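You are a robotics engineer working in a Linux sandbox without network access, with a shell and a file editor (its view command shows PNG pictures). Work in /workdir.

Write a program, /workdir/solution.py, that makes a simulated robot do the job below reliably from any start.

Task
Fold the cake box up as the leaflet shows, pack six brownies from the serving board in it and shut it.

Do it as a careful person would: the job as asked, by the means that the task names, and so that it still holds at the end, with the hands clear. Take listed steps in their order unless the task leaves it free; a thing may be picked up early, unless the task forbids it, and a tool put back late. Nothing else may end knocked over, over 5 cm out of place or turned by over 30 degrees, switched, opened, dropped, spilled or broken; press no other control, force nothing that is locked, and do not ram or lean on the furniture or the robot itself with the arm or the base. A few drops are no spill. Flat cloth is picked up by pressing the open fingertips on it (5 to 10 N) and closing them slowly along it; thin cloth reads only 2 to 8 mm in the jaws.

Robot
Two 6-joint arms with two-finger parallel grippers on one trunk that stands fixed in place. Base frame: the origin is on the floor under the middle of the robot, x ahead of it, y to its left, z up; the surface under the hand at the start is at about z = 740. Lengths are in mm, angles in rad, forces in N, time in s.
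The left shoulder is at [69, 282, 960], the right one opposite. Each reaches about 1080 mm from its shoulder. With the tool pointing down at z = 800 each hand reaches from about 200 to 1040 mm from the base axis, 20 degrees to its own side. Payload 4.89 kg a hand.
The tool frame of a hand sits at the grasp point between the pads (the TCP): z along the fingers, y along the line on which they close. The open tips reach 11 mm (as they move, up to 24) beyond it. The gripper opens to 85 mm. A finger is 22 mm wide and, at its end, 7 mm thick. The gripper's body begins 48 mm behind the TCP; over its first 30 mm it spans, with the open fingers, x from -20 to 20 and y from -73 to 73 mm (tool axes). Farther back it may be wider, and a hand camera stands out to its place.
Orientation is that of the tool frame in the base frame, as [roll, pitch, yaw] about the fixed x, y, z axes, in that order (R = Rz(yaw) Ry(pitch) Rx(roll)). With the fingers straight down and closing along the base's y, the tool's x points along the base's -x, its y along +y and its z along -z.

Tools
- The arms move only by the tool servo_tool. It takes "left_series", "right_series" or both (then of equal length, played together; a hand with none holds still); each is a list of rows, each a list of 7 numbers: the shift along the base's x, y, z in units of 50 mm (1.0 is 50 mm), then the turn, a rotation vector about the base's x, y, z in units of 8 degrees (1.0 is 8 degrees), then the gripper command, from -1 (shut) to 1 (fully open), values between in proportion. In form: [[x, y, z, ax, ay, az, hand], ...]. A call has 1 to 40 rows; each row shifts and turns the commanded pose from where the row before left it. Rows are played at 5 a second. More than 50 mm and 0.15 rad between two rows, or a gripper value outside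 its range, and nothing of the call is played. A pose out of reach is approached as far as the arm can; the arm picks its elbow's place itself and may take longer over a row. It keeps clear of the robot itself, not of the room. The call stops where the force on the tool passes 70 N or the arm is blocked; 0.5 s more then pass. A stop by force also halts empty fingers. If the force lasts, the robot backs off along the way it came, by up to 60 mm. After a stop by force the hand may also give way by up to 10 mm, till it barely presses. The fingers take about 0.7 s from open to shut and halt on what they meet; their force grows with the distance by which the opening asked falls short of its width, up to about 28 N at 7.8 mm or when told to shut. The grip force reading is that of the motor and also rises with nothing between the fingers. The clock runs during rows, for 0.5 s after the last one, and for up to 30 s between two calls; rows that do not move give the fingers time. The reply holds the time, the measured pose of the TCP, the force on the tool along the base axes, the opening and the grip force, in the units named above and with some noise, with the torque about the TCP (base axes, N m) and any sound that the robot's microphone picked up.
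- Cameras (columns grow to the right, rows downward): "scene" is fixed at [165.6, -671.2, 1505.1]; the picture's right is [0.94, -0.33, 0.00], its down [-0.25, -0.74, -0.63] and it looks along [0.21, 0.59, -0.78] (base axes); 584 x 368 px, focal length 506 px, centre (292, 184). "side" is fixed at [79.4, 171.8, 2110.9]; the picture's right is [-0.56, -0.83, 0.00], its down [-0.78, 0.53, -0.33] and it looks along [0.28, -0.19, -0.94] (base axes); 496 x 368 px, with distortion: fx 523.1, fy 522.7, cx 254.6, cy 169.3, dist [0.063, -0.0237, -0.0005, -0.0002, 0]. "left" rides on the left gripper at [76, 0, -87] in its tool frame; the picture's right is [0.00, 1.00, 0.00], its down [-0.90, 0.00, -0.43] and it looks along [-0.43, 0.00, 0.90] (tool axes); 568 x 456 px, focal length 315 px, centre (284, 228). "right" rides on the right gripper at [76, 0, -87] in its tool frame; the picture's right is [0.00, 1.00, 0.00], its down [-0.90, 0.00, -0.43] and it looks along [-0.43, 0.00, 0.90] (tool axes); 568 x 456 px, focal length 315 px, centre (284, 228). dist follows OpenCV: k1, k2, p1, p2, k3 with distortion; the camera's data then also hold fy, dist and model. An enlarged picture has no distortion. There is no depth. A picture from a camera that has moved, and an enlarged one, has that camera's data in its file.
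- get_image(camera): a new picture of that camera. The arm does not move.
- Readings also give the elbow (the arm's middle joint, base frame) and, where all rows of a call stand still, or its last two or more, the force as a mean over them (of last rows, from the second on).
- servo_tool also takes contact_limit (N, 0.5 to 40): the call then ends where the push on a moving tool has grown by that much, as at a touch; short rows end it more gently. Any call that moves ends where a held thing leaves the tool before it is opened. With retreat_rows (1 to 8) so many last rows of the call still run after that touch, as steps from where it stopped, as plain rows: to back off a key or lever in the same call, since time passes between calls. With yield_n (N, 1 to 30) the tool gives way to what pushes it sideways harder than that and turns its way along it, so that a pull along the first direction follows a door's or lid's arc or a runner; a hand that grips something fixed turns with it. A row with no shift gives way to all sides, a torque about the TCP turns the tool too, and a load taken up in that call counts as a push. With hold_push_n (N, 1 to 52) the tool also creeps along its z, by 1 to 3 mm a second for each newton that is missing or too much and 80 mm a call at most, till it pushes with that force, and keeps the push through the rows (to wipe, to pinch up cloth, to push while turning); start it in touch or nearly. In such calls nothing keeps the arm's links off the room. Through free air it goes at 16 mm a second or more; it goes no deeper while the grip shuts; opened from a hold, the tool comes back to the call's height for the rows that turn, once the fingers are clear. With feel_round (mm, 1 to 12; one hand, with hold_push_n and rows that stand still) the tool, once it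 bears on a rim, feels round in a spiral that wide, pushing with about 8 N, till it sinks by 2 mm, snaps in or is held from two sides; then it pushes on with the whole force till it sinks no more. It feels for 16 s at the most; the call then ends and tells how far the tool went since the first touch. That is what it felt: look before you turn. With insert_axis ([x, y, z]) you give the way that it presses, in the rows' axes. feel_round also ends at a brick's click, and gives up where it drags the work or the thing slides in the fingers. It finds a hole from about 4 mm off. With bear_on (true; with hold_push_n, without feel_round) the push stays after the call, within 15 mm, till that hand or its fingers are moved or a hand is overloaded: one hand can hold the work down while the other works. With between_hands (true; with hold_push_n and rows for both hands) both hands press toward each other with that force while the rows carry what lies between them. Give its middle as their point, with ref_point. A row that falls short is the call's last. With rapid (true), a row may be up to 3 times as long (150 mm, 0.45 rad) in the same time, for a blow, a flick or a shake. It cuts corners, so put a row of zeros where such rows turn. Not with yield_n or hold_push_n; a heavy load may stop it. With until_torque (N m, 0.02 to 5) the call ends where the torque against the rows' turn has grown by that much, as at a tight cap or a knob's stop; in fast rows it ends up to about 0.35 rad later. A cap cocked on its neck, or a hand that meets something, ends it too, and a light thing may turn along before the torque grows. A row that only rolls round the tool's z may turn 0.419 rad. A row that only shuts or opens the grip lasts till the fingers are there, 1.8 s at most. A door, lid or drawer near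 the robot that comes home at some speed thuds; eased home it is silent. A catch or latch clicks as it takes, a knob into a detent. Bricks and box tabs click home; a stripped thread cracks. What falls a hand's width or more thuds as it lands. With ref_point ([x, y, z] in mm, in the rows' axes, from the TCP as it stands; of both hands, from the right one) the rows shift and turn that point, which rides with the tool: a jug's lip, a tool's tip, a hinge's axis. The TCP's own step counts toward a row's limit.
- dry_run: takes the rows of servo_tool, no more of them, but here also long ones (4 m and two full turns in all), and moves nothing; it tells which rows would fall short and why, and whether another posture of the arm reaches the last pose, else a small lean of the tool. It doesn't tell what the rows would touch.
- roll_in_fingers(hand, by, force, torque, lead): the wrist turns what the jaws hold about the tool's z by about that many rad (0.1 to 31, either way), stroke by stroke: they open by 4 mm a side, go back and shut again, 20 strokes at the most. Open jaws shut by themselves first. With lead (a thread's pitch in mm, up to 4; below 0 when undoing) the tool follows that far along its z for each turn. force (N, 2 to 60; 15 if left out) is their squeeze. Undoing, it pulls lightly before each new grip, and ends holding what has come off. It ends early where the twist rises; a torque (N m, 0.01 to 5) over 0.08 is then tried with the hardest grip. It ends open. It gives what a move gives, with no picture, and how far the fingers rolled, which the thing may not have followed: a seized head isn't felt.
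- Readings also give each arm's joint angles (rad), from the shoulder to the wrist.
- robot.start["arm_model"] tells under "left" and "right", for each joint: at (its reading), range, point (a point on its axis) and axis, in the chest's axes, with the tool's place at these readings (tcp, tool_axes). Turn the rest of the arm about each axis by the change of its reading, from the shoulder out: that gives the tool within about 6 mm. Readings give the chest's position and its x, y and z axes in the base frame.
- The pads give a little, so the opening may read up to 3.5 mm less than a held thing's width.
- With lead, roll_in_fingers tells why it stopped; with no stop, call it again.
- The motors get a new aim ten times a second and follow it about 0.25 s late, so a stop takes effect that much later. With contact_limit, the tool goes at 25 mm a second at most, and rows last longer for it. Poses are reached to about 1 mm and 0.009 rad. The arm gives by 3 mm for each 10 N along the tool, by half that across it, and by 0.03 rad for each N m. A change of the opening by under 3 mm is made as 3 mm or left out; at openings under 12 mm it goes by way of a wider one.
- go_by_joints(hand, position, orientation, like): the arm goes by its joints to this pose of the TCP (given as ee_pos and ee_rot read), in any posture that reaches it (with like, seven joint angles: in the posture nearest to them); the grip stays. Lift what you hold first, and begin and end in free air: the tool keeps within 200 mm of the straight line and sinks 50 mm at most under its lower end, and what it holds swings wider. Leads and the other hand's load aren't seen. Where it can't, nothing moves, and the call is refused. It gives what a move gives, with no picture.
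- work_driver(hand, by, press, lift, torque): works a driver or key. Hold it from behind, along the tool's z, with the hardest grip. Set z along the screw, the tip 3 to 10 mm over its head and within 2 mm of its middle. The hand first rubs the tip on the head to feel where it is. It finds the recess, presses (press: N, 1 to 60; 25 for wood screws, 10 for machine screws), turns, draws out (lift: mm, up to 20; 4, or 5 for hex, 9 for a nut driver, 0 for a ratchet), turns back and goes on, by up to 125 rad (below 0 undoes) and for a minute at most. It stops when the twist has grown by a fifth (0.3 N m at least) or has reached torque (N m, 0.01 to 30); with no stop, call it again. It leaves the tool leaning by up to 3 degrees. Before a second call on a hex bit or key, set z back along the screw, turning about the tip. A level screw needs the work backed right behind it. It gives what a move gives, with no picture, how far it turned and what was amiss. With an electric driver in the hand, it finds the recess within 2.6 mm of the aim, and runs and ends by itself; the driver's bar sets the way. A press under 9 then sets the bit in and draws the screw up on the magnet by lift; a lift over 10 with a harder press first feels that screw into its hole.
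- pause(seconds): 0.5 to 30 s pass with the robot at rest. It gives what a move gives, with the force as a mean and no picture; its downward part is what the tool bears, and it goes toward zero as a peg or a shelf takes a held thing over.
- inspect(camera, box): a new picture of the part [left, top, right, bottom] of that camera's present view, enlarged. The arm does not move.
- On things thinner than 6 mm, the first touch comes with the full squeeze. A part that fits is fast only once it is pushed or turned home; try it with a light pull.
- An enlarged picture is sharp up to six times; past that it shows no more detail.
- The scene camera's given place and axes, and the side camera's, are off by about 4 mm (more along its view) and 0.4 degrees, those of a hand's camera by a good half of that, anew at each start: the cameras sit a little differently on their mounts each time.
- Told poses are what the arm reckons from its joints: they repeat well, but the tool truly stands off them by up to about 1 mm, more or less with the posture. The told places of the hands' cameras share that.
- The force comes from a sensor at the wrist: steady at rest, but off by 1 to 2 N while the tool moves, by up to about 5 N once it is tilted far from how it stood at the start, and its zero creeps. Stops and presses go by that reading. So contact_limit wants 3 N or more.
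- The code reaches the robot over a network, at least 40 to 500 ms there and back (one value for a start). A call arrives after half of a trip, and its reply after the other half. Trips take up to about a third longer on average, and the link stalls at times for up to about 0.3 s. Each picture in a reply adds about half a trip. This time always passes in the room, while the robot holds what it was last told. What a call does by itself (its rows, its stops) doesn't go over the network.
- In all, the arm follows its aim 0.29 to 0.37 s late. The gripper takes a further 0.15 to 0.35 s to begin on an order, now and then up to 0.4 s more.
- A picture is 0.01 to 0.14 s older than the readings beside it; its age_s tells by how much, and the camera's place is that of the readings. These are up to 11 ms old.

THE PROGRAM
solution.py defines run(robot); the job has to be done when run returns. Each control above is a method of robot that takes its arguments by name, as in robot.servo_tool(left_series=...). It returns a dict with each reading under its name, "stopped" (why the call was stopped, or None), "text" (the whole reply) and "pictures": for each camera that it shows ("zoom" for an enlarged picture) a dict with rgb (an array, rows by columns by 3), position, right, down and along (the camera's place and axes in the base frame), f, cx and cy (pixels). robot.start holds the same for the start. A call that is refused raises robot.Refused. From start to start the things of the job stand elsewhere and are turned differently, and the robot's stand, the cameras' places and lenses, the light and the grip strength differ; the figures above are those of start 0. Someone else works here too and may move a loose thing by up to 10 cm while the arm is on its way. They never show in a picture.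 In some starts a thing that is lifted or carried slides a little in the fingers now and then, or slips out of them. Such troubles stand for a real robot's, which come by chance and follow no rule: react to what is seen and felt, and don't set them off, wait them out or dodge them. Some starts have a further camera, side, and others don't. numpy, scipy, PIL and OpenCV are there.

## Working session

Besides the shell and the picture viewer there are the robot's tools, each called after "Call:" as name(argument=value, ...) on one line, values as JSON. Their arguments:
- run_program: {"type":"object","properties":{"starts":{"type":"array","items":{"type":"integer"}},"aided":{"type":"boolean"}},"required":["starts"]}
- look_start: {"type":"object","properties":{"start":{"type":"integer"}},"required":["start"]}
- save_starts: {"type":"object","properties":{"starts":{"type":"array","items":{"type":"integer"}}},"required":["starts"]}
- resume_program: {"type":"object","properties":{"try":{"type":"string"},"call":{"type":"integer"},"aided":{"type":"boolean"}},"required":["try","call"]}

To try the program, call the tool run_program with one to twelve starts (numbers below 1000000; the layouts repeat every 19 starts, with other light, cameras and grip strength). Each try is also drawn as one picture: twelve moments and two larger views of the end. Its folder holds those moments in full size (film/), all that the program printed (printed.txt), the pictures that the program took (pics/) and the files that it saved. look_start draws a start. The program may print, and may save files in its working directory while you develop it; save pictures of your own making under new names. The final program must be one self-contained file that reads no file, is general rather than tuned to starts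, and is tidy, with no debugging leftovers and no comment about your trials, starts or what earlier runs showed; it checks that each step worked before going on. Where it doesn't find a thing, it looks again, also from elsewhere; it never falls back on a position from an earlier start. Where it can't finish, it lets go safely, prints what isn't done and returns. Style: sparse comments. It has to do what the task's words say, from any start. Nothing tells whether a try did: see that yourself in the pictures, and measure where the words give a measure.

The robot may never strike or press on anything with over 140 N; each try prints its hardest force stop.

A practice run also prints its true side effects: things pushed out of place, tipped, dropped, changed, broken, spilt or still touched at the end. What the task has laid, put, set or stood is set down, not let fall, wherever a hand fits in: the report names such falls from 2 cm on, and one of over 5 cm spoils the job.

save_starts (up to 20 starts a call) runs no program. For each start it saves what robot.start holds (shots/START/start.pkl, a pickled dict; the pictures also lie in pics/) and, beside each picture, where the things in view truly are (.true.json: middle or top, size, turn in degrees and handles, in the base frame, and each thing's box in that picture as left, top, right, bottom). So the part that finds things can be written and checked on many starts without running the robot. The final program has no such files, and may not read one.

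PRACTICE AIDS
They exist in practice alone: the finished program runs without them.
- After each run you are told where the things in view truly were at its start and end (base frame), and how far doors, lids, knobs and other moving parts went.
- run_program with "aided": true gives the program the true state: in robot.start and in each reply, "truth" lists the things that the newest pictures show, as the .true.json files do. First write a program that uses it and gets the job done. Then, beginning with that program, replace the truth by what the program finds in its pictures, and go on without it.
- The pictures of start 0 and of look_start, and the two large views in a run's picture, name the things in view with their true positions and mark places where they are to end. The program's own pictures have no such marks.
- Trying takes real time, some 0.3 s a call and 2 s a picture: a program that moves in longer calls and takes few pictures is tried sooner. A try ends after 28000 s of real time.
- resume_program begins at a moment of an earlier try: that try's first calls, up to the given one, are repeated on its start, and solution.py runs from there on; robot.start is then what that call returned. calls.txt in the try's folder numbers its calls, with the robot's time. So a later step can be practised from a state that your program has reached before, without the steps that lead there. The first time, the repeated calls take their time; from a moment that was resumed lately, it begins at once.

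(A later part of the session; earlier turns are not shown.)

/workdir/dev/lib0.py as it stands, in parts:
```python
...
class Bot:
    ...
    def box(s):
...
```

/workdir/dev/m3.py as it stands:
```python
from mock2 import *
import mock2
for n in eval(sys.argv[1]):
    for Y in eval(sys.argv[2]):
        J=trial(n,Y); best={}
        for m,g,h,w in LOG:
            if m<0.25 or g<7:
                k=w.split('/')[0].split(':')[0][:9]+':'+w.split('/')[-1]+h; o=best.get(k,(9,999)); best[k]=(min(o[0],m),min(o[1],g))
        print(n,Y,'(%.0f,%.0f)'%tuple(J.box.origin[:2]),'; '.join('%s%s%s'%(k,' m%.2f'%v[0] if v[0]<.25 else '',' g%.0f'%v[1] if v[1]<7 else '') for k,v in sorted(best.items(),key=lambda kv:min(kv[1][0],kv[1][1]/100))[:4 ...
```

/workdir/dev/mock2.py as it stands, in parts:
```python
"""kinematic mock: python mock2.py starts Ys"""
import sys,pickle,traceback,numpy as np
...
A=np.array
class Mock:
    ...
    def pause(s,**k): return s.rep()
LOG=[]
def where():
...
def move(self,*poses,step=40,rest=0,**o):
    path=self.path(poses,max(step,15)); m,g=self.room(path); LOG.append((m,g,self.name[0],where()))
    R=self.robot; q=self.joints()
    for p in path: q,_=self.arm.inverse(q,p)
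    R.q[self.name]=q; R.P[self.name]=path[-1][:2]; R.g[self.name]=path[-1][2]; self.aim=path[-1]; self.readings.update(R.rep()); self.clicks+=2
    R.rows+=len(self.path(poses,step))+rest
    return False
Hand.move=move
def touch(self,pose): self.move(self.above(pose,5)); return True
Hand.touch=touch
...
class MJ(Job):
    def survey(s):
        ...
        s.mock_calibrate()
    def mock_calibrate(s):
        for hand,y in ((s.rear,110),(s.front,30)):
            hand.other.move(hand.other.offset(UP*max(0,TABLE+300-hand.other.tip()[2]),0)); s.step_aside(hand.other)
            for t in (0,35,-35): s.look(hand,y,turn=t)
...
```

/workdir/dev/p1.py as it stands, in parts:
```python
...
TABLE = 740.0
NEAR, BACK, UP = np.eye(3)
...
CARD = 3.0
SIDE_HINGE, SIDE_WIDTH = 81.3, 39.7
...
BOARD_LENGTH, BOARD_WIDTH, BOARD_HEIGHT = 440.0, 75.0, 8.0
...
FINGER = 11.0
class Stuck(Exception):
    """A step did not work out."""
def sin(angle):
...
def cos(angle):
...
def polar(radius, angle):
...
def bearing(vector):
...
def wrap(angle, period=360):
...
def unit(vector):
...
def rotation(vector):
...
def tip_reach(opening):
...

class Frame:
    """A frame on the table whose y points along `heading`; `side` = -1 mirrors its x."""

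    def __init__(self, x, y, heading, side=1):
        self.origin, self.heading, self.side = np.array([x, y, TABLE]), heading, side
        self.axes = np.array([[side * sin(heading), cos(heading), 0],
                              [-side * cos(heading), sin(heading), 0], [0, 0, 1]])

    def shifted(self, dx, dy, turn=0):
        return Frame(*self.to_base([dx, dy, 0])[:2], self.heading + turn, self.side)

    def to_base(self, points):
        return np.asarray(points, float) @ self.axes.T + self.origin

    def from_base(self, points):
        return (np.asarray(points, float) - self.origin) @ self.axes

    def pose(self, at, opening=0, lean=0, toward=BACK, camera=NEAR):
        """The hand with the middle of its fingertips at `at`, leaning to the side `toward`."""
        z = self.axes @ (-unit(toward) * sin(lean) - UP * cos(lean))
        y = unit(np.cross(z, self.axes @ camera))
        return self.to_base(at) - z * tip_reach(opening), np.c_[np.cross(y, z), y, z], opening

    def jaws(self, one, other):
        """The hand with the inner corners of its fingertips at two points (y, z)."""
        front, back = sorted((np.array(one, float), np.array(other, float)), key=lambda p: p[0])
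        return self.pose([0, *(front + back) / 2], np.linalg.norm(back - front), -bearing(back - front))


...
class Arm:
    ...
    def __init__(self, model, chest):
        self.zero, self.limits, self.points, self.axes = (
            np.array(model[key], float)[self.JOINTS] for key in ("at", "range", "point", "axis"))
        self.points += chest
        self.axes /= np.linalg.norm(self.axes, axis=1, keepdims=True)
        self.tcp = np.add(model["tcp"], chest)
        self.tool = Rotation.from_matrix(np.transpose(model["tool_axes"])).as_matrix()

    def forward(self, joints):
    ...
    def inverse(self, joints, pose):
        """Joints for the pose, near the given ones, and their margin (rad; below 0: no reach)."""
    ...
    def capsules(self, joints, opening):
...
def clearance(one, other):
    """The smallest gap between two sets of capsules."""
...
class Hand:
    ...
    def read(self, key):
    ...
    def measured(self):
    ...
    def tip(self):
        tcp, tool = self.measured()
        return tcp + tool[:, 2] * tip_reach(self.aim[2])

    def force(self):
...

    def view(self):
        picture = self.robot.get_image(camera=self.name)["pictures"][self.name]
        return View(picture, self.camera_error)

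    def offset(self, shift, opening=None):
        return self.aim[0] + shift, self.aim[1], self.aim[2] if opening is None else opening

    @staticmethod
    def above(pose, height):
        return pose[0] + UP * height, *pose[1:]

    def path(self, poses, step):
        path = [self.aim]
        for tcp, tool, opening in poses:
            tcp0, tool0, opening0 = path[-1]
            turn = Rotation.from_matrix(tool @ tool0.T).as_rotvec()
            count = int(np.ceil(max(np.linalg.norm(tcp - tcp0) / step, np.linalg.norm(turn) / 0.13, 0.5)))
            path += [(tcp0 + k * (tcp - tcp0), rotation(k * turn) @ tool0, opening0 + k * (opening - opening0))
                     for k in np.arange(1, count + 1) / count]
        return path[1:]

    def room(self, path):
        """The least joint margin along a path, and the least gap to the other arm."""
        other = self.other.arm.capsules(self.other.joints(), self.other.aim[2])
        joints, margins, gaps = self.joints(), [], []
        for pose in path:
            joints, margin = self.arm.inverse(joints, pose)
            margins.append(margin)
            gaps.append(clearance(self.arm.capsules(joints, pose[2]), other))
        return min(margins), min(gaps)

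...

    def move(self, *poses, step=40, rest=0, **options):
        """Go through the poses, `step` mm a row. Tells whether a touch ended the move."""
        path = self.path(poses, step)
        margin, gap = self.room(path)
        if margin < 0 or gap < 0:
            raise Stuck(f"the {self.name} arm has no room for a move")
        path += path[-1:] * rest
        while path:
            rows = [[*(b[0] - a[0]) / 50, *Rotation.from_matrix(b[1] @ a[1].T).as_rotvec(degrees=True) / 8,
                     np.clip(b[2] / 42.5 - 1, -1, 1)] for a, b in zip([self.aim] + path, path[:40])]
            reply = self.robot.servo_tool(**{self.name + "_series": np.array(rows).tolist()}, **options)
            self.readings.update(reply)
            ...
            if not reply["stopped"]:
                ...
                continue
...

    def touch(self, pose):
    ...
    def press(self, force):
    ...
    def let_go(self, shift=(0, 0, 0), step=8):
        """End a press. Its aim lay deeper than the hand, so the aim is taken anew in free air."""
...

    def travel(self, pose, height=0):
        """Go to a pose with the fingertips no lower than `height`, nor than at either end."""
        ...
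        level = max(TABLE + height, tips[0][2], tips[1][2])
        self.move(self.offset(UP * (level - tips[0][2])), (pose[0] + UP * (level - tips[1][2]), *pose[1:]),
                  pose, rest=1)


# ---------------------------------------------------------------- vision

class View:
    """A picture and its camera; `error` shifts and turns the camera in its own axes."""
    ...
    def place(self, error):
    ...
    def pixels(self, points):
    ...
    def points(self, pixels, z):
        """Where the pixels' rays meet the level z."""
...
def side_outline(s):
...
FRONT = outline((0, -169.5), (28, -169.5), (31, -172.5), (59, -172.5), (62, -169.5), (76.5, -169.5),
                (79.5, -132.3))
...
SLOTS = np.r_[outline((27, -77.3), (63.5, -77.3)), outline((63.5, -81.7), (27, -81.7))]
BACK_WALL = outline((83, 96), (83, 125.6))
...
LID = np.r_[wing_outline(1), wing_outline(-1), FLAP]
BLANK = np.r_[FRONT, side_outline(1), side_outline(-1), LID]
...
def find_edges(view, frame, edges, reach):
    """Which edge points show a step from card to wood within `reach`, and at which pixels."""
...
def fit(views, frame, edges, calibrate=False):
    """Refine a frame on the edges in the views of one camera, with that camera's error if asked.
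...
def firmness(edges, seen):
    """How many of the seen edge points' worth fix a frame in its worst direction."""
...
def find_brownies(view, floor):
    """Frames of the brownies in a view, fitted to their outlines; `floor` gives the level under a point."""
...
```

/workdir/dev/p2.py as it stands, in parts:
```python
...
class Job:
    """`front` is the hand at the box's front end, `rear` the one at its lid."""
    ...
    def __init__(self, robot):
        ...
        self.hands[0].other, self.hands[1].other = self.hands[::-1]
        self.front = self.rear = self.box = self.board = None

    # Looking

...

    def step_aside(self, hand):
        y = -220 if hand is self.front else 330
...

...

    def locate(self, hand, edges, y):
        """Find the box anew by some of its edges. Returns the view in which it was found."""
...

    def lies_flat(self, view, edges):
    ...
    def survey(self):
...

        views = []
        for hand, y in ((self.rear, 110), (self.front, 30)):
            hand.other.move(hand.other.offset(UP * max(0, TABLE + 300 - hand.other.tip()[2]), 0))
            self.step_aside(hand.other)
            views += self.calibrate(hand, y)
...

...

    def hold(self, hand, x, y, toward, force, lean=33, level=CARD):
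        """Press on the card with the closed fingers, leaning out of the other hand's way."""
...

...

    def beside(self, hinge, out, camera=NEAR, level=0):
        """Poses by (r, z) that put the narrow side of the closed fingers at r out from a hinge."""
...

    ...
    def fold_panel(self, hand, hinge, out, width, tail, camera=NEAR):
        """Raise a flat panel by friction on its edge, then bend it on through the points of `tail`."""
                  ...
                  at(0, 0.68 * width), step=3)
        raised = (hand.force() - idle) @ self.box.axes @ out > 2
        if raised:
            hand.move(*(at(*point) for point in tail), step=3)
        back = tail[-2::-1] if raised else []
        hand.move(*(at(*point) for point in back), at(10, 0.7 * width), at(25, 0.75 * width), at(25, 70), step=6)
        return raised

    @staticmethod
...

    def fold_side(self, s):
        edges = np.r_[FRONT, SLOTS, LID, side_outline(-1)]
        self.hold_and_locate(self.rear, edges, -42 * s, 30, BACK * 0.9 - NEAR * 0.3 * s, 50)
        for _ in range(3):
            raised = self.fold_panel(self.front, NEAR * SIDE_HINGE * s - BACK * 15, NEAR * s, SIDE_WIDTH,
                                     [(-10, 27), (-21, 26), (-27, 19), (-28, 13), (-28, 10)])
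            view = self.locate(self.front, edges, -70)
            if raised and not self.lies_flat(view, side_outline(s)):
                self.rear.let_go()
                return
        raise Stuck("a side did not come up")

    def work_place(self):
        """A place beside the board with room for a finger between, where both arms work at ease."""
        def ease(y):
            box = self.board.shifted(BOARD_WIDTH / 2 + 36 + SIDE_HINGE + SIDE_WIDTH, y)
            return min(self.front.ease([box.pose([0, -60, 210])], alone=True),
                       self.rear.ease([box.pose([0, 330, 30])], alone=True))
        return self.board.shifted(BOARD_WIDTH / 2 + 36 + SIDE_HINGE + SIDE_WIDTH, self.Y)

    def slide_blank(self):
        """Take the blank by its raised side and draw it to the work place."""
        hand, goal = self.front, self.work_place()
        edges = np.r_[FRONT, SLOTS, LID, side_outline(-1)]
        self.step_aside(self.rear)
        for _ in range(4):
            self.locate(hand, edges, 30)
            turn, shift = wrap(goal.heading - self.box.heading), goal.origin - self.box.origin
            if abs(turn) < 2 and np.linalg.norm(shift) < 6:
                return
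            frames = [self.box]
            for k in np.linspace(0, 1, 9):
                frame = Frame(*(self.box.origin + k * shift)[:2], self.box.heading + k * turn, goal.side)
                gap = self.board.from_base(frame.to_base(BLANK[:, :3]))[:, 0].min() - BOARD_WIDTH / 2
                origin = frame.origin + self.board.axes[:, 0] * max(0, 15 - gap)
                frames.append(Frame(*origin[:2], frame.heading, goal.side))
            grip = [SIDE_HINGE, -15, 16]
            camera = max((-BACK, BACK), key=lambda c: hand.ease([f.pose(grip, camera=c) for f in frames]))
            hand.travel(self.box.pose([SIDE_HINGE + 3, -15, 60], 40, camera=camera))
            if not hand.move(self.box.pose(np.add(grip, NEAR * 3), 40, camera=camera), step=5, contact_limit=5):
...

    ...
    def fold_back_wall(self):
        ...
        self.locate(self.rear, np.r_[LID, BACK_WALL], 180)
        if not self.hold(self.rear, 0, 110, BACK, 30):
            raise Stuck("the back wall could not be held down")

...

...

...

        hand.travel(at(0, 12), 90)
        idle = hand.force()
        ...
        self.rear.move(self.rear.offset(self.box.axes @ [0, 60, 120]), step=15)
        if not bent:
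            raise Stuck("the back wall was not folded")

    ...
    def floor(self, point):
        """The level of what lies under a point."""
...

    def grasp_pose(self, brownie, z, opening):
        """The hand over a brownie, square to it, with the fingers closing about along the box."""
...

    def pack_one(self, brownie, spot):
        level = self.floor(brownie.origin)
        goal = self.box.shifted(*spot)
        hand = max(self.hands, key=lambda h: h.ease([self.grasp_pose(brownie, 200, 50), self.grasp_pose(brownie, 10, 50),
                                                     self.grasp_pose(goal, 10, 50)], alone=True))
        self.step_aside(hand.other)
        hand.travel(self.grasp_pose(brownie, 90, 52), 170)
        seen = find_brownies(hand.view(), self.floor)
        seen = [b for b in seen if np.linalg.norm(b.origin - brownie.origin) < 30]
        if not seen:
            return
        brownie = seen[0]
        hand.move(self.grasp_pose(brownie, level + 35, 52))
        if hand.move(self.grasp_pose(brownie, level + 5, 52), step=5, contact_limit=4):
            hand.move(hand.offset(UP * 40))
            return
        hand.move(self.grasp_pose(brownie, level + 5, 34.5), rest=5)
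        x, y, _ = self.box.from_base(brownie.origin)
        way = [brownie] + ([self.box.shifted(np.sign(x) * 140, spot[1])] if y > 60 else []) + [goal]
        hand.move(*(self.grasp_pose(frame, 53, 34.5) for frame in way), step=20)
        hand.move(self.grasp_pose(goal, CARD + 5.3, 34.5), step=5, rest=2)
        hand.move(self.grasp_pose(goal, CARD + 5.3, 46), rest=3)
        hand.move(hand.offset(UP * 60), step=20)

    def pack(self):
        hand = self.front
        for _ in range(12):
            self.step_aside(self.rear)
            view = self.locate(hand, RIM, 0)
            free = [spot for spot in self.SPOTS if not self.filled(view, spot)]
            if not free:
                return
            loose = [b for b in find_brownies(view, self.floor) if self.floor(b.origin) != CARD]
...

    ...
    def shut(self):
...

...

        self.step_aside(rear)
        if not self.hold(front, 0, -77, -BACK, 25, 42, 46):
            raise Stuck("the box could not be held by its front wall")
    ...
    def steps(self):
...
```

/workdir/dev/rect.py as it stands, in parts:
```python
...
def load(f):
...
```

```bash
cd /workdir/dev; cat > km.py <<'EOF'
from mock2 import *
np.set_printoptions(precision=2,suppress=True,linewidth=200)
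R=Mock(0); arm=R.arm['right']; print(arm.points,arm.axes,arm.limits,arm.zero,sep='\n')
def reach(pose):
    q=R.q['right']; p0,R0=R.P['right']; t=Rotation.from_matrix(pose[1]@R0.T).as_rotvec(); worst=9
    for k in np.linspace(0,1,12)[1:]:
        q,m=arm.inverse(q,(p0+k*(pose[0]-p0),rotation(k*t)@R0))
    if m==-1: return '   .  '
    tcp,tool,pts,ax=arm.forward(q); c=[*(q-arm.limits[:,0]),*(arm.limits[:,1]-q),abs(np.sin(q[4])),(np.linalg.norm((pts[4]-pts[0])[:2])-160)/150]
    return '%5.2f%s'%(m,'abcdefABCDEFsw'[int(np.argmin(c))])
for name,lean,toward,z in (('down',0,BACK,5),('down z230',0,BACK,230),('lean35 to lid hd225',35,BACK,40)):
    print(name,'  y=',list(range(400,-601,-100)))
    for x in range(900,199,-100):
        print(x,' '.join(reach(Frame(x,y,225).pose([0,0,z],0,lean,toward)) for y in range(400,-601,-100)))
EOF
python km.py
```

```text
[[  60.1 -419.8  960. ]
 [  38.  -283.6  960. ]
 [ 140.2 -399.7 1377. ]
 [ 514.3 -339.1 1276.6]
 [ 494.  -213.8 1276.6]
 [ 592.8 -197.8 1176.7]]
[[ 0.    0.    1.  ]
 [-0.16  0.99  0.  ]
 [-0.16  0.99  0.  ]
 [ 0.16 -0.99  0.  ]
 [-0.99 -0.16 -0.  ]
 [ 0.   -0.   -1.  ]]
[[-2.97  2.97]
 [-1.66  1.95]
 [ 0.03  2.86]
 [-1.15  4.76]
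 [-2.97  2.97]
 [-3.05  3.05]]
[0.16 0.19 1.64 1.83 1.57 0.16]
down   y= [400, 300, 200, 100, 0, -100, -200, -300, -400, -500, -600]
900    .      .      .      .      .    0.48c  0.72c  0.84c  0.89c  0.87c  0.78c
800    .      .      .    0.42c  0.83c  0.98B  1.00s  1.00s  1.00s  1.00s  1.00s
700    .      .    0.55c  0.94B  1.00s  1.00s  1.00s  1.00s  1.00s  1.00s  1.00s
600    .    0.47c  0.94B  1.00s  1.00s  1.00s  0.94C  0.85C  0.82C  0.83C  0.90C
500    .    0.87c  1.00s  1.00s  1.00s  0.83C  0.68C  0.57C  0.53C  0.55C  0.63C
400  0.58c  1.00s  1.00s  1.00s  0.82C  0.60C  0.43C  0.31C  0.26C  0.28C  0.38C
300  0.81c  1.00s  1.00s  0.91C  0.65C  0.42C  0.22C  0.06C -0.02C  0.02C  0.15C
200  0.92B  1.00s  1.00s  0.81C  0.54C  0.28C  0.04C -0.16C -0.20b -0.18C -0.05C
down z230   y= [400, 300, 200, 100, 0, -100, -200, -300, -400, -500, -600]
900    .      .      .      .      .      .    0.29c  0.50c  0.57c  0.54c  0.41c
800    .      .      .      .    0.48c  0.80c  0.97c  1.00s  1.00s  1.00s  1.00s
700    .      .      .    0.68c  1.00s  1.00s  1.00s  1.00s  1.00s  1.00s  1.00s
600    .      .    0.70c  1.00s  1.00s  1.00s  1.00s  1.00s  1.00s  1.00s  1.00s
500    .    0.55c  1.00s  1.00s  1.00s  1.00s  0.93C  0.84C  0.80C  0.82C  0.89C
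400    .    0.85c  1.00s  1.00s  1.00s  0.86C  0.72C  0.64C  0.60C  0.61C  0.68C
300  0.45c  1.00s  1.00s  1.00s  0.91C  0.71C  0.52w  0.19w  0.05w  0.11w  0.37w
200  0.64c  1.00s  1.00s  1.00s  0.81C  0.61C  0.15w -0.16w -0.10w -0.17w -0.01w
lean35 to lid hd225   y= [400, 300, 200, 100, 0, -100, -200, -300, -400, -500, -600]
900    .      .    0.38c  0.77B  0.89B  0.93s  0.91s  0.88s  0.86s  0.84s  0.83s
800    .    0.51c  0.83B  0.96B  0.96s  0.94s  0.91s  0.88s  0.85s  0.84s  0.82s
700  0.41c  0.83B  0.99B  0.98s  0.97s  0.94s  0.85C  0.80C  0.81C  0.83s  0.82s
600  0.78B  0.96B  1.00s  0.99s  0.83C  0.67C  0.56C  0.51C  0.53C  0.61C  0.75C
500  0.89B  1.00s  1.00s  0.83C  0.61C  0.43C  0.29C  0.23C  0.26C  0.37C  0.53C
400  0.97B  0.99s  0.93C  0.66C  0.42C  0.21C  0.03C -0.06C  0.00C  0.16C  0.36C
300  0.97s  0.98s  0.82C  0.55C  0.29C  0.03C    .      .   -0.17w  0.02C  0.24C
200  0.95s  0.96s  0.77C  0.49C  0.21C -0.08C    .      .      .   -0.11w  0.20C
```

```bash
cd /workdir/dev; cat > km2.py <<'EOF'
from mock2 import *
np.set_printoptions(precision=0,suppress=True,linewidth=200)
for n in range(19):
    R=Mock(n); J=MJ(R); J.mock_calibrate=lambda:None; J.survey()
    br=sorted(J.br,key=lambda b:J.board.from_base(b.origin)[1]); S={h.name:h.arm.points[0][:2] for h in J.hands}
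    d=lambda h,p:np.linalg.norm(p[:2]-S[h.name])
    f,r=J.front,J.rear
    print('%2d side%2d hd%4.0f'%(n,J.box.side,J.board.heading%360),'blank',J.board.from_base(J.box.origin)[:2],'%3.0f'%wrap(J.box.heading-J.board.heading),'front',A([d(f,b.origin) for b in br[::5]]),'rear',A([d(r,b.origin) for b in br[::5]]),'worst %.0f'%max(min(d(f,b.origin),d(r,b.origin)) for b in br),'shoulders',J.board.from_base([*S[f.name],0])[:2],J.board.from_base([*S[r.name],0])[:2],'near side %.0f %.0f'%(d(f,J.box.to_base([140,-15,0])),d(r,J.box.to_base([-42,30,0]))))
EOF
python km2.py
```

```text
 0 side 1 hd 269 blank [172.  65.]  -4 front [544. 768.] rear [779. 543.] worst 622 shoulders [ 497. -404.] [478. 436.] near side 482 483
 1 side-1 hd  50 blank [192. -39.] -10 front [600. 930.] rear [846. 870.] worst 870 shoulders [ 293. -703.] [837. -63.] near side 674 693
 2 side 1 hd 223 blank [208.  71.] -31 front [907. 837.] rear [959. 616.] worst 907 shoulders [836. 177.] [225. 753.] near side 551 636
 3 side 1 hd 223 blank [ 208. -140.] -20 front [872. 832.] rear [882. 540.] worst 872 shoulders [827. 100.] [215. 676.] near side 578 774
 4 side 1 hd 277 blank [236.  32.] -13 front [702. 931.] rear [875. 736.] worst 785 shoulders [ 617. -517.] [721. 317.] near side 560 575
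 5 side 1 hd 226 blank [ 199. -132.]   2 front [875. 818.] rear [954. 611.] worst 875 shoulders [815. 142.] [231. 745.] near side 555 853
 6 side 1 hd 274 blank [232. -70.] -31 front [627. 856.] rear [827. 648.] worst 708 shoulders [ 559. -466.] [617. 372.] near side 378 567
 7 side-1 hd  50 blank [213.  80.] -11 front [558. 879.] rear [879. 876.] worst 876 shoulders [ 316. -640.] [858.   1.] near side 732 700
 8 side 1 hd 224 blank [205.   8.]  -9 front [927. 876.] rear [942. 607.] worst 927 shoulders [874. 134.] [274. 721.] near side 558 685
 9 side 1 hd 222 blank [235.   7.]   9 front [871. 853.] rear [825. 488.] worst 825 shoulders [841.  51.] [219. 616.] near side 467 586
10 side-1 hd  45 blank [190. 127.] -22 front [533. 881.] rear [766. 805.] worst 805 shoulders [ 167. -686.] [759. -91.] near side 867 660
11 side 1 hd 274 blank [233.  92.]  29 front [622. 850.] rear [831. 651.] worst 703 shoulders [ 555. -462.] [619. 375.] near side 638 517
12 side 1 hd 228 blank [212.  24.] -25 front [870. 867.] rear [870. 546.] worst 870 shoulders [850.  12.] [292. 640.] near side 521 581
13 side 1 hd 229 blank [205. -50.]  -4 front [956. 868.] rear [1089.  753.] worst 956 shoulders [865. 229.] [314. 864.] near side 604 893
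14 side 1 hd 224 blank [165. -40.]  -5 front [868. 858.] rear [828. 496.] worst 828 shoulders [844.  30.] [239. 614.] near side 549 631
15 side 1 hd 229 blank [179. -93.]  -4 front [922. 906.] rear [928. 610.] worst 922 shoulders [895.  49.] [343. 683.] near side 601 770
16 side-1 hd  46 blank [204.  81.]  -3 front [ 653. 1000.] rear [790. 870.] worst 870 shoulders [ 210. -798.] [ 789. -189.] near side 883 695
17 side 1 hd 228 blank [ 223. -157.]   8 front [838. 814.] rear [898. 561.] worst 838 shoulders [804.  61.] [242. 685.] near side 490 821
18 side 1 hd 224 blank [173. -85.] -11 front [891. 792.] rear [1018.  668.] worst 891 shoulders [788. 237.] [185. 821.] near side 603 870
```

```bash
cd /workdir/dev; python - <<'EOF'
s=open('p1.py').read()
a=s.index("    def room(self, path):"); b=s.index("    def move(self, *poses")
s=s[:a]+'''    def postures(self, path):
        joints = self.joints()
        for pose in path:
            joints, margin = self.arm.inverse(joints, pose)
            yield margin, self.arm.capsules(joints, pose[2])

    def ease(self, poses, other=None):
        """How well the arm goes through the poses, with the other hand where it is or at `other`.

        Below 0 it meets a joint's limit or the other arm; at 1 it has room to spare.
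        """
        *_, (limit, obstacle) = self.other.postures(self.other.path([other or self.other.aim], 60))
        postures = list(self.postures(self.path(poses, 40)))
        if other:
            postures = postures[len(self.path(poses[:1], 40)) - 1:]
        return min(1, limit / 0.4 if other else 1,
                   *(min(margin / 0.4, clearance(shape, obstacle) / 20) for margin, shape in postures))

'''+s[b:]
s=s.replace('''        path = self.path(poses, step)
        margin, gap = self.room(path)
        if margin < 0 or gap < 0:
            raise Stuck(f"the {self.name} arm has no room for a move")
        path += path[-1:] * rest
''','''        if self.ease(poses) < 0:
            raise Stuck(f"the {self.name} arm has no room for a move")
        path = self.path(poses, step)
        path += path[-1:] * rest
''')
s=s.replace('''        self.points += chest
''','''        self.points += chest
        self.limits[2, 0] += 0.25  # short of a straight elbow
''')
open('p1.py','w').write(s)

s=open('p2.py').read()
a=s.index("    def step_aside(self"); b=s.index("    def locate(self")
s=s[:a]+'''    def rest_pose(self, hand):
        """High up and near the hand's shoulder, swung out from the box."""
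        shoulder = hand.arm.points[0]
        heading = bearing(self.box.origin - shoulder) + 35 * np.sign(shoulder[1])
        return self.box.pose([*self.box.from_base(shoulder + [*polar(400, heading), 0])[:2], 300])

    def step_aside(self, hand):
        hand.travel(self.rest_pose(hand))

    def look(self, hand, y, x=-5, height=210, turn=0):
        """A view of a place from above, or aslant where the arm is too short for that."""
        toward = unit([*self.box.from_base(hand.arm.points[0])[:2] - (x, y), 0])
        poses = [self.box.pose([x, y, height] + toward * height * sin(lean), 0, lean, toward, [*polar(1, turn), 0])
                 for lean in (0, 8, 16, 24, 32)]
        hand.travel(max(poses, key=lambda pose: hand.ease([pose])))
        return hand.view()

'''+s[b:]
s=s.replace('''            hand.other.move(hand.other.offset(UP * max(0, TABLE + 300 - hand.other.tip()[2]), 0))
''','')
a=s.index("    def hold(self"); b=s.index("    def beside(self")
s=s[:a]+'''    def holding(self, x, y, toward, lean=33, level=CARD):
        """The closed fingers on the card, leaning out of the other hand's way."""
        return self.box.pose([x, y, level], 0, lean, toward, np.cross(toward, UP) * np.sign(toward[1]))

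    def hold(self, hand, pose, force):
        hand.travel(raised(pose, 55))
        if hand.move(raised(pose, 9), step=5, contact_limit=5) or not hand.touch(raised(pose, -6)):
            hand.let_go()
            return False
        hand.press(force)
        return True

    def hold_and_locate(self, hand, edges, x, y, toward, force):
        """Pin the box down, then have the other hand see where it lies."""
        for _ in range(3):
            self.step_aside(hand.other)
            before, held = self.box, self.hold(hand, self.holding(x, y, toward), force)
            self.locate(hand.other, edges, -70 if hand is self.rear else 130)
            if held and np.linalg.norm(self.box.to_base([x, y, 0]) - before.to_base([x, y, 0])) < 12:
                return
            hand.let_go()
        raise Stuck("the box could not be held down")

'''+s[b:]
s=s.replace("raised = (hand.force()","risen = (hand.force()").replace("        if raised:\n","        if risen:\n").replace("if raised else []","if risen else []").replace("return raised\n","return risen\n")
a=s.index("    def fold_side(self"); b=s.index("    def slide_blank(self")
s=s[:a]+'''    def fold_side(self, s):
        edges = np.r_[FRONT, SLOTS, LID, BACK_WALL, side_outline(-1)]

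        def roles(end):
            """The working hand, the middle of the hinge for it, and the place and lean of the other hand."""
            return (self.rear if end > 0 else self.front, NEAR * SIDE_HINGE * s + BACK * 15 * end,
                    (-42 * s, -30 * end, -BACK * 0.9 * end - NEAR * 0.3 * s))

        def ease(hand, hinge, hold):
            at = self.beside(hinge, NEAR * s)
            return hand.ease([at(SIDE_WIDTH + 6, 70), at(SIDE_WIDTH + 6, 0), at(-28, 10)], self.holding(*hold))

        hand, hinge, hold = max(map(roles, (-1, 1)), key=lambda plan: ease(*plan))
        self.hold_and_locate(hand.other, edges, *hold, 50)
        for _ in range(3):
            risen = self.fold_panel(hand, hinge, NEAR * s, SIDE_WIDTH,
                                    [(-10, 27), (-21, 26), (-27, 19), (-28, 13), (-28, 10)])
            view = self.locate(hand, edges, -70 if hand is self.front else 130)
            if risen and not self.lies_flat(view, side_outline(s)):
                hand.other.let_go()
                return
        raise Stuck("a side did not come up")

    def work_place(self):
        """A place beside the board, with room for a finger between, where both arms work at ease."""
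        front, rear = self.front, self.rear

        def ease(box):
            corners = [box.pose([x, -105, z]) for x, z in ((135, 70), (135, 10), (-135, 10))]
            return min(front.ease([*corners, box.pose([0, -190, 0])], self.rest_pose(rear)),
                       rear.ease([box.pose([-135, 105, 70]), box.pose([0, 330, 40], 0, 35), box.pose([0, 335, 0])],
                                 self.rest_pose(front)))

        reach = (-10, -190) if self.box.side > 0 else (0, -50)
        return max((self.board.shifted(BOARD_WIDTH / 2 + 36 + SIDE_HINGE + SIDE_WIDTH, y)
                    for y in np.linspace(*reach, 7)), key=ease)

'''+s[b:]
s=s.replace('''        hand, goal = self.front, self.work_place()
        edges = np.r_[FRONT, SLOTS, LID, side_outline(-1)]
        self.step_aside(self.rear)
''','''        goal, grip = self.work_place(), [SIDE_HINGE, 0, 16]
        edges = np.r_[FRONT, SLOTS, LID, side_outline(-1)]
        hand, camera = max(((hand, camera) for hand in self.hands for camera in (-BACK, BACK)), key=lambda plan: plan[0].ease(
            [frame.pose(grip, camera=plan[1]) for frame in (self.box, goal)], self.rest_pose(plan[0].other)))
        self.step_aside(hand.other)
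''')
s=s.replace('''            grip = [SIDE_HINGE, -15, 16]
            camera = max((-BACK, BACK), key=lambda c: hand.ease([f.pose(grip, camera=c) for f in frames]))
''','').replace("[SIDE_HINGE + 3, -15, 60]","[SIDE_HINGE + 3, 0, 60]")
s=s.replace("self.hold(self.rear, 0, 110, BACK, 30)","self.hold(self.rear, self.holding(0, 110, BACK), 30)").replace("self.hold(front, 0, -77, -BACK, 25, 42, 46)","self.hold(front, self.holding(0, -77, -BACK, 42, 46), 25)")
a=s.index("    def grasp_pose(self"); b=s.index("    def pack(self")
s=s[:a]+'''    def pack_one(self, brownie, spot):
        def at(place, z, opening, lean):
            """The hand square to a brownie's place, with the fingers closing about along the box."""
            heading = self.box.heading + wrap(place.heading - self.box.heading, 90)
            return Frame(*place.origin[:2], heading, self.box.side).pose(
                [-5 * sin(lean), 0, z + FINGER * sin(lean)], opening, lean, NEAR)

        def ease(hand, lean):
            poses = [at(brownie, 90, 52, lean), at(brownie, 10, 52, lean), at(goal, 70, 46, lean)]
            return hand.ease(poses, self.rest_pose(hand.other)) - lean / 100

        goal = self.box.shifted(*spot)
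        hand, lean = max(((hand, lean) for hand in (self.front, self.rear) for lean in (0, 16)), key=lambda plan: ease(*plan))
        self.step_aside(hand.other)
        hand.travel(at(brownie, 90, 52, lean), 170)
        seen = [b for b in find_brownies(hand.view(), self.floor) if np.linalg.norm(b.origin - brownie.origin) < 30]
        if not seen:
            return
        brownie, level = seen[0], self.floor(seen[0].origin)
        hand.move(at(brownie, level + 35, 52, lean))
        if hand.move(at(brownie, level + 5, 52, lean), step=5, contact_limit=4):
            hand.move(hand.offset(UP * 40))
            return
        hand.move(at(brownie, level + 5, 34.5, lean), rest=5)
        x, y, _ = self.box.from_base(brownie.origin)
        way = [brownie] + ([self.box.shifted(np.sign(x) * 140, spot[1])] if y > 60 else []) + [goal]
        hand.move(*(at(place, 53, 34.5, lean) for place in way), step=20)
        hand.move(at(goal, CARD + 5.3, 34.5, lean), step=5, rest=2)
        hand.move(hand.offset(0, 46), rest=3)
        hand.move(hand.offset(UP * 60), step=20)

'''+s[b:]
open('p2.py','w').write(s)
s=open('p1.py').read()
s=s.replace('''    @staticmethod
    def above(pose, height):
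        return pose[0] + UP * height, *pose[1:]

''','')
s=s.replace('''class Frame:''','''def raised(pose, height):
    return pose[0] + UP * height, *pose[1:]


class Frame:''')
s=s.replace('''        self.move(self.offset(UP * (level - tips[0][2])), (pose[0] + UP * (level - tips[1][2]), *pose[1:]),
                  pose, rest=1)''','''        self.move(raised(self.aim, level - tips[0][2]), raised(pose, level - tips[1][2]), pose, rest=1)''')
open('p1.py','w').write(s)
s=open('mock2.py').read()
s=s.replace("path=self.path(poses,max(step,15)); m,g=self.room(path); LOG.append((m,g,self.name[0],where()))",
"path=self.path(poses,40); ob=self.other.arm.capsules(self.other.joints(),self.other.aim[2]); P=list(self.postures(path)); m=min(p[0] for p in P); g=min(clearance(p[1],ob) for p in P); LOG.append((m,g,self.name[0],where()))")
s=s.replace("self.above(pose,5)","raised(pose,5)").replace("hand.other.move(hand.other.offset(UP*max(0,TABLE+300-hand.other.tip()[2]),0)); ","")
open('mock2.py','w').write(s)
s=open('m3.py').read()
s=s.replace("print(n,Y,'(%.0f,%.0f)'%tuple(J.box.origin[:2])","print(n,'Y%.0f'%J.board.from_base(J.box.origin)[1]")
open('m3.py','w').write(s)
EOF
time (python m3.py "range(0,10)" "[0]" > /tmp/a.txt &  python m3.py "range(10,19)" "[0]" > /tmp/b.txt; wait); cat /tmp/a.txt /tmp/b.txt
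```

```text
0 Y-40 fold_lid:fold_panel:145r m0.15; shut:shut:434r m0.12; shut:shut:433r m0.13; fold_lid:fold_panel:147r m0.15
1 Y-0 pack_one:pack_one:378l m-1.00; pack_one:pack_one:378r m0.19
2 Y-130 shut:step_aside:29l m-2.28; fold_back:step_aside:29l m-2.28; fold_back:fold_back_wall:320l m-2.28; pack_one:pack_one:391l m-1.97
3 Y-190 roll_fron:roll_front:291l m-0.17; pack_one:pack_one:378l m0.11; shut:shut:438l m0.12; shut:shut:439l m0.12
4 Y-10 
5 Y-130 pack_one:pack_one:378l m0.05; roll_fron:roll_front:291l m0.18
6 Y-10 fold_lid:fold_panel:152r m0.25; fold_lid:fold_panel:147r m0.25
7 Y0 shut:step_aside:29l m-2.28; shut:shut:433l m-2.22; shut:shut:450l m-1.83; shut:shut:442l m-1.82
8 Y-100 pack_one:pack_one:378r m-2.28; step_asid:step_aside:29r m-2.28; pack_one:pack_one:384r m-1.38; pack_one:pack_one:387r m-1.38
9 Y-190 step_asid:step_aside:29r m0.11; shut:hold:116l m0.20; shut:shut:433r m0.21; pack_one:pack_one:378r m0.22
10 Y-0 
11 Y-10 fold_side:fold_panel:145l g0
12 Y-190 pack_one:pack_one:378l m0.13
13 Y-10 step_asid:step_aside:29r m-0.19; pack_one:pack_one:378l m-0.10; roll_fron:roll_front:291l m0.02; shut:shut:438l m0.19
14 Y-190 pack_one:pack_one:378l m0.15; shut:shut:433r m0.21
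15 Y-130 shut:shut:433r m-2.83; shut:shut:434r m-2.74; shut:step_aside:29r m-2.28; pack_one:pack_one:378r m-2.28
16 Y-50 pack_one:pack_one:378l m-1.00; shut:shut:433l m0.12; pack_one:pack_one:378r m0.22
17 Y-190 
18 Y-70 roll_fron:roll_front:291l m0.09; pack_one:pack_one:378l m0.21
real	0m29.414s
user	0m55.471s
sys	0m0.336s
```

```bash
cd /workdir/dev; python - <<'EOF'
s=open('p1.py').read()
a=s.index("    def travel(self"); b=s.index("# ---------------------------------------------------------------- vision")
s=s[:a]+'''    def travel(self, pose, height=70):
        """Go to a pose with the fingertips at least `height` above the table on the way."""
        self.move(*(raised(end, max(0, TABLE + height - tip_of(end)[2])) for end in (self.aim, pose)), pose, rest=1)


'''+s[b:]
s=s.replace('''        tcp, tool = self.measured()
        return tcp + tool[:, 2] * tip_reach(self.aim[2])
''','''        return tip_of((*self.measured(), self.aim[2]))
''')
s=s.replace('''def raised(pose''','''def tip_of(pose):
    return pose[0] + pose[1][:, 2] * tip_reach(pose[2])


def raised(pose''')
open('p1.py','w').write(s)
s=open('p2.py').read()
s=s.replace("self.front = self.rear = self.box = self.board = None\n","self.front = self.rear = self.box = self.board = None\n        self.headroom = 70\n")
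s=s.replace("hand.travel(self.rest_pose(hand))","hand.travel(self.rest_pose(hand), self.headroom)")
s=s.replace("key=lambda pose: hand.ease([pose])))","key=lambda pose: hand.ease([pose])), self.headroom)")
s=s.replace("), 70)\n","))\n")
s=s.replace("hand.travel(at(0, 12), 90)","hand.travel(at(0, 12))")
s=s.replace('''        if not bent:
''','''        self.headroom = 170
        if not bent:
''')
s=s.replace('''        hand.travel(at(brownie, 90, 52, lean), 170)
''','''        over = at(brownie, 90, 52, lean)
        inward = unit((hand.arm.points[0] - over[0]) * (1, 1, 0))
        hand.travel((over[0] + inward * 80 + UP * 80, *over[1:]), self.headroom)
        hand.move(over, rest=2)
''')
s=s.replace("front.ease([*corners, box.pose([0, -190, 0])], self.rest_pose(rear))","front.ease([*corners, box.pose([0, -145, 90], 84, -50)], self.rest_pose(rear))")
s=s.replace("reach, 7)","reach, 10)")
s=s.replace('''        views = []
        for hand, y in''','''        views = []
        for hand in self.hands:
            hand.travel(self.rest_pose(hand), 300)
        for hand, y in''')
open('p2.py','w').write(s)
s=open('mock2.py').read()
s=s.replace('''    def mock_calibrate(s):
''','''    def mock_calibrate(s):
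        for hand in s.hands: hand.travel(s.rest_pose(hand),300)
''')
open('mock2.py','w').write(s)
EOF
time (python m3.py "range(0,10)" "[0]" > /tmp/a.txt &  python m3.py "range(10,19)" "[0]" > /tmp/b.txt; wait); cat /tmp/a.txt /tmp/b.txt; python - <<'EOF'
import pickle
for n in (0,2,7,13): 
    s=pickle.load(open(f'/workdir/shots/{n}/start.pkl','rb')); print(s['left_ee_pos'],s['right_ee_pos'],s['left_ee_rot'],s['right_ee_rot'])
EOF
```

```text
0 Y-50 fold_lid:fold_panel:148r m0.17; shut:shut:441r m0.12; shut:shut:440r m0.13; roll_fron:roll_front:295l m0.17
1 Y-0 
2 Y-50 shut:shut:440r m0.21
3 Y-150 
4 Y-10 
5 Y-90 
6 Y-10 fold_lid:fold_panel:155r m0.25; fold_lid:fold_panel:150r m0.25
7 Y0 
8 Y-70 shut:shut:440r m0.20; roll_fron:roll_front:294l m0.23
9 Y-190 shut:shut:440r m0.21; roll_fron:roll_front:294l m0.22
10 Y-0 
11 Y-10 
12 Y-190 
13 Y-10 roll_fron:roll_front:294l m0.02; shut:shut:445l m0.19; shut:shut:446l m0.19; roll_fron:roll_front:295l m0.22
14 Y-190 shut:shut:440r m0.21
15 Y-110 
16 Y-50 shut:shut:440l m0.12
17 Y-190 
18 Y-30 
[651.3, 322.1, 1008.4] [593.0, -197.9, 1034.6] [-3.14, 0.0, 3.141] [-3.142, 0.002, 3.142]
[633.0, 214.0, 1001.2] [585.9, -291.9, 981.0] [3.135, 0.0, 3.135] [-3.141, 0.0, 3.139]
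[680.7, 238.4, 1016.1] [690.5, -331.8, 976.9] [3.142, 0.0, 3.14] [3.141, 0.0, 3.142]
[577.9, 348.9, 1075.9] [541.1, -147.4, 996.8] [3.141, 0.0, -3.142] [-3.142, 0.0, -3.142]
real	0m27.922s
user	0m53.498s
sys	0m0.213s
```

```bash
cd /workdir/dev; python - <<'EOF'
s=open('p2.py').read()
s=s.replace("return min(front.ease([*corners","return min(0.55, front.ease([*corners")
open('p2.py','w').write(s)
EOF
cat > dbg.py <<'EOF'


# ---- harness
np.set_printoptions(precision=1,suppress=True,linewidth=220)
SH={'left':'L','right':'R','side':'s','front':'f','back':'b','ear':'e','wall':'w','top':'top','inner':'in','lid':'lid','wing':'wg','flap':'flap'}
class Spy:
    def __init__(s,robot,n): s.r=robot; s.n=n; s.start=dict(robot.start); s.Refused=robot.Refused; s.T={}; s.now={}; s.br=[]; s.note(robot.start); s.maxf=0
    def note(s,r):
        t=r.get('truth')
        if t:
            s.now={o['name']:o for o in t}; s.T.update(s.now); s.br=[o for o in t if o['name']=='brownie']
        s.last=r
    def __getattr__(s,k):
        def f(**a):
            r=getattr(s.r,k)(**a); s.n+=1; s.note(r)
            if r.get('stopped') and 'as much as was asked' not in r['stopped']: print('  STOP',s.n,r['stopped'][:110])
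            for h in re.findall(r'heard:.*',r.get('text','')): print('  ',s.n,h[:60])
            return r
        return f
    def angles(s): return ' '.join('%s=%.0f'%(''.join(SH[w] for w in k[9:].split()),v['now']) for k,v in sorted(s.now.items()) if 'now' in v and 'cake' in k and abs(v['now'])>.5)
    def err(s,F):
        b=s.T.get('cake box')
        if not b: return ''
        c=np.array([*b['centre'][:2],740.]); d=F.from_base(c)[:2]+[0,86.6*(cos(b['tilt'])-1)]
        return '%s %.1f'%(d,wrap(b['yaw']+90-F.heading))
def after(cls,name,fn):
    old=getattr(cls,name)
    def new(self,*a,**k):
        r=old(self,*a,**k); fn(self,r,*a); return r
    setattr(cls,name,new)
after(Job,'locate',lambda j,r,h,e,y:print('  loc',j.robot.n,h.name[0],j.robot.err(j.box),'f%.0f'%firmness(e,find_edges(r,j.box,e,2)[0]),j.robot.angles()))
after(Job,'calibrate',lambda j,r,h,y:print('  cal',h.name[0],h.camera_error[:3],np.degrees(h.camera_error[3:])*10,j.robot.err(j.box)))
after(Job,'fold_panel',lambda j,r,*a:print('  panel',j.robot.n,r,j.robot.angles()))
after(Job,'fold_ear',lambda j,r,*a:print('  ear',j.robot.n,j.robot.angles()))
def fr(F): return (round(float(F.origin[0]),2),round(float(F.origin[1]),2),round(float(F.heading),2),int(F.side))
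def state(j): return dict(box=fr(j.box),board=fr(j.board),headroom=j.headroom,err=[np.round(h.camera_error,5).tolist() for h in j.hands],aim=[[np.round(h.aim[0],2).tolist(),np.round(Rotation.from_matrix(h.aim[1]).as_rotvec(),5).tolist(),round(float(h.aim[2]),1)] for h in j.hands])
def run(robot):
    import traceback,json
    spy=Spy(robot,RESUME['call'] if RESUME else 0)
    if RESUME: spy.start.update(spy.pause(seconds=0.5)); spy.start['arm_model']=RESUME['arm']
    j=Job(spy)
    if RESUME:
        j.box,j.board,j.headroom=Frame(*RESUME['box']),Frame(*RESUME['board']),RESUME['headroom']
        j.front,j.rear=j.hands if j.box.side>0 else j.hands[::-1]
        for h,e,a in zip(j.hands,RESUME['err'],RESUME['aim']): h.camera_error=np.array(e); h.aim=(np.array(a[0]),rotation(a[1]),a[2])
    S={}
    try:
        for k,(name,step) in enumerate(j.steps()):
            if FIRST<=k<=LAST:
                step(); print('DONE',k,name,'call',spy.n,spy.angles()); S[k+1]=dict(state(j),call=spy.n,arm=spy.start['arm_model'])
    except Exception as e:
        print('FAIL',repr(e),'call',spy.n,[(f.name,f.lineno) for f in traceback.extract_tb(e.__traceback__) if f.name not in('new','run')])
    json.dump(S,open('state.json','w'))
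EOF
cat > mk.py <<'EOF'
"""mk.py last [run first] [extra.py]: build solution.py with harness"""
import sys,json,glob
a=sys.argv[1:]; extra=[x for x in a if x.endswith('.py')]; a=[x for x in a if x not in extra]
last=int(a[0]); R=None; first=0
if len(a)>1:
    d=glob.glob('/workdir/runs/%03d_*'%int(a[1]))[0]; first=int(a[2]); R=json.load(open(glob.glob(d+'/**/state.json',recursive=True)[0]))[a[2]]; print(d.split('/')[-1],'call',R['call'])
src=''.join(open('/workdir/dev/'+f).read() for f in ['p1.py','p2.py','dbg.py']+extra)+'\nFIRST,LAST,RESUME=%r,%r,%r\n'%(first,last,R)
compile(src,'s','exec'); open('/workdir/solution.py','w').write(src)
EOF
python mk.py 1
```

```text
(no output)
```

Call:
run_program(starts=[0], aided=true)

```text
start 0: the program ran to its end; ended at 158 s after 63 calls; force stops 0; side effects: none; picture: runs/043_start0/film.png
truly, at the start (base frame, mm): cake box middle [374.0, -56.0, 742.0], turned 175.0 degrees; brownie middle [551.0, 113.0, 759.0], turned -96.0 degrees; cake box inside top [373.0, -57.0, 743.0], turned 175.0 degrees; brownie middle [552.0, 40.0, 759.0], turned -91.0 degrees; brownie middle [551.0, 185.0, 759.0], turned -89.0 degrees; brownie middle [545.0, -175.0, 759.0], turned -90.0 degrees; brownie middle [544.0, -31.0, 759.0], turned -87.0 degrees; brownie middle [544.0, -103.0, 759.0], turned -94.0 degrees; fir tree middle [649.0, 438.0, 790.0], turned -90.0 degrees; fence panel middle [605.0, 438.0, 766.0], turned -90.0 degrees; snowman head middle [553.0, 413.0, 767.0], turned -90.0 degrees; snowman body middle [553.0, 463.0, 766.0], turned -90.0 degrees; fir tree middle [649.0, 532.0, 790.0], turned -90.0 degrees; candy stick middle [553.0, 511.0, 776.0], turned -90.0 degrees; leaflet middle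 [737.0, -6.0, 873.0], turned -89.0 degrees; slotted rack middle [565.0, 485.0, 750.0], turned -90.0 degrees
truly, at the end (base frame, mm): cake box middle [345.0, 64.0, 741.0], turned -179.0 degrees; brownie middle [551.0, 113.0, 759.0], turned -96.0 degrees; cake box inside top [345.0, 62.0, 743.0], turned -179.0 degrees; brownie middle [552.0, 40.0, 759.0], turned -91.0 degrees; brownie middle [551.0, 185.0, 759.0], turned -89.0 degrees; brownie middle [545.0, -175.0, 759.0], turned -90.0 degrees; brownie middle [544.0, -31.0, 759.0], turned -87.0 degrees; brownie middle [544.0, -103.0, 759.0], turned -94.0 degrees; cake box right side middle [259.0, 63.0, 761.0], turned to 75.9 degrees (shut 90.0, open 0.0); cake box right back ear middle [257.0, -42.0, 759.0], turned to -9.0 degrees (shut 90.0, open 0.0); cake box back wall middle [347.0, -42.0, 742.0], turned to 0.2 degrees (shut 90.0, open 0.0); cake box left side middle [431.0, 65.0, 761.0], turned to 77.3 degrees (shut 90.0, open 0.0); cake box left back ear middle [437.0, -40.0, 759.0], turned to -10.9 degrees (shut 90.0, open 0.0); cake box right front ear middle [254.0, 170.0, 759.0], turned to -8.9 degrees (shut 90.0, open 0.0); cake box front wall middle [344.0, 170.0, 742.0], turned to 0.1 degrees (shut 90.0, open 0.0); cake box lid middle [348.0, -143.0, 742.0], turned to -0.3 degrees (shut 90.0, open 0.0)
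truly, parts that move: cake box left back ear turns from 90 (shut) to 0 (open) degrees: 0 at the start, -24.1 to 0.8 on the way, -10.9 at the end; cake box left lid wing turns from 90 (shut) to 0 (open) degrees: 0 at the start, 0 to 0 on the way, 0 at the end; cake box left side turns from 90 (shut) to 0 (open) degrees: -0 at the start, -0 to 145.7 on the way, 77.3 at the end; cake box inner wall turns from 90 (shut) to 0 (open) degrees: 0 at the start, 0 to 0 on the way, -0 at the end; cake box lid flap turns from 90 (shut) to 0 (open) degrees: -0 at the start, -0 to -0 on the way, -0 at the end; cake box lid turns from 90 (shut) to 0 (open) degrees: 0.1 at the start, -0.4 to 0.1 on the way, -0.3 at the end; cake box back wall turns from 90 (shut) to 0 (open) degrees: -0.1 at the start, -0.2 to 0.4 on the way, 0.2 at the end; cake box right back ear turns from 90 (shut) to 0 (open) degrees: 0 at the start, -20.2 to 0.3 on the way, -9 at the end
  loc 5 r [ 2.8 -4.5] 0.5 f40 
  cal r [-1.9 -1.3  4.6] [  3.3  10.6 -27.8] [-5.8 -0.7] -3.1
  loc 12 l [-0.2 -1.8] 0.2 f84 
  cal l [-1.5 -1.6 -1.8] [-0.4  1.6  0.4] [-2.2 -1.7] 0.1
DONE 0 finding the things call 16 
  loc 23 l [-2.  -1.1] -0.0 f49 Lbe=1
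  panel 31 True Lbe=1 Rbe=-9 Rfe=-9 Rs=76
  loc 33 l [-1.2 -0.6] -0.3 f50 Lbe=1 Rbe=-9 Rs=76
  loc 37 l [-1.7 -1.5] -0.2 f98 Lbe=1 Rbe=-9 Rfe=-9 Rs=76
  loc 45 l [-1.5 -1.7] -0.2 f109 Lbe=1 Rbe=-9 Rfe=-9 Rs=76
  loc 52 l [-1.4 -1. ] -0.2 f83 Lbe=1 Rbe=-9 Rfe=-9 Rs=76
  panel 60 True Lbe=-11 Lfe=-11 Ls=77 Rbe=-9 Rfe=-9 Rs=76
  loc 62 l [-1.7 -0.7] 0.2 f62 Lbe=-11 Ls=77 Rbe=-9 Rfe=-9 Rs=76
DONE 1 the sides call 63 Lbe=-11 Ls=77 Rbe=-9 Rfe=-9 Rs=76
```

```bash
cd /workdir/dev; ls ../runs/043_start0/pics | grep png | tr '\n' ' '; cat > ld.py <<'EOF'
import sys,json,glob; sys.path.insert(0,'/workdir/dev')
from p1 import *
from PIL import Image
np.set_printoptions(precision=1,suppress=True,linewidth=200)
def load(run,n,err=np.zeros(6)):
    f=glob.glob('/workdir/runs/%03d_*/pics/%03d_*.png'%(run,n))[0]; j=json.load(open(f[:-3]+'json')); j=j.get('camera',j) if isinstance(j.get('camera'),dict) else j
    p={k:np.array(v) if isinstance(v,list) else v for k,v in j.items()}; p['rgb']=np.array(Image.open(f).convert('RGB')); return View(p,err)
def draw(v,F,E,reach=3):
    im=cv2.resize(np.array(v.picture['rgb']),None,fx=1.3,fy=1.3); found,px=find_edges(v,F,E,reach)
    for p,f in zip(v.pixels(F.to_base(E[:,:3])),found): cv2.circle(im,tuple(((p+.5)*1.3).astype(int)),1,(0,255,0) if f else (255,0,0),-1)
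    return im
def save(ims,cols=2):
    ims=ims+[ims[0]*0]*(-len(ims)%cols); cv2.imwrite('/tmp/m.png',np.vstack([np.hstack(ims[i:i+cols]) for i in range(0,len(ims),cols)])[:,:,::-1])
EOF
cat ../runs/043_start0/pics/005_right.json | tr -d ' \n' | cut -c1-500; echo; cat > t1.py <<'EOF'
from ld import *
F=Frame(374,-56,265); ims=[]
for ns in ((5,7,9),(12,14,16)):
    V=[load(43,n) for n in ns]
    for v in V:
        G,_,seen=fit([v],F,BLANK); print(F.from_base(G.origin)[:2],wrap(G.heading-F.heading),seen.sum(),v.wood_hue); ims.append(draw(v,G,BLANK))
save(ims[:4])
EOF
python t1.py
```

```text
000_left.png 000_right.png 000_scene.png 000_side.png 006_right.png 009_right.png 011_right.png 015_left.png 018_left.png 020_left.png 030_left.png 045_left.png 050_left.png 062_left.png 071_left.png 085_left.png cat: ../runs/043_start0/pics/005_right.json: No such file or directory
Traceback (most recent call last):
  File "/workdir/dev/t1.py", line 4, in <module>
    V=[load(43,n) for n in ns]
       ~~~~^^^^^^
  File "/workdir/dev/ld.py", line 6, in load
    f=glob.glob('/workdir/runs/%03d_*/pics/%03d_*.png'%(run,n))[0]; j=json.load(open(f[:-3]+'json')); j=j.get('camera',j) if isinstance(j.get('camera'),dict) else j
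      ~~~~~~~~~~~~~~~~~~~~~~~~~~~~~~~~~~~~~~~~~~~~~~~~~~~~~~~~~^^^
IndexError: list index out of range
```

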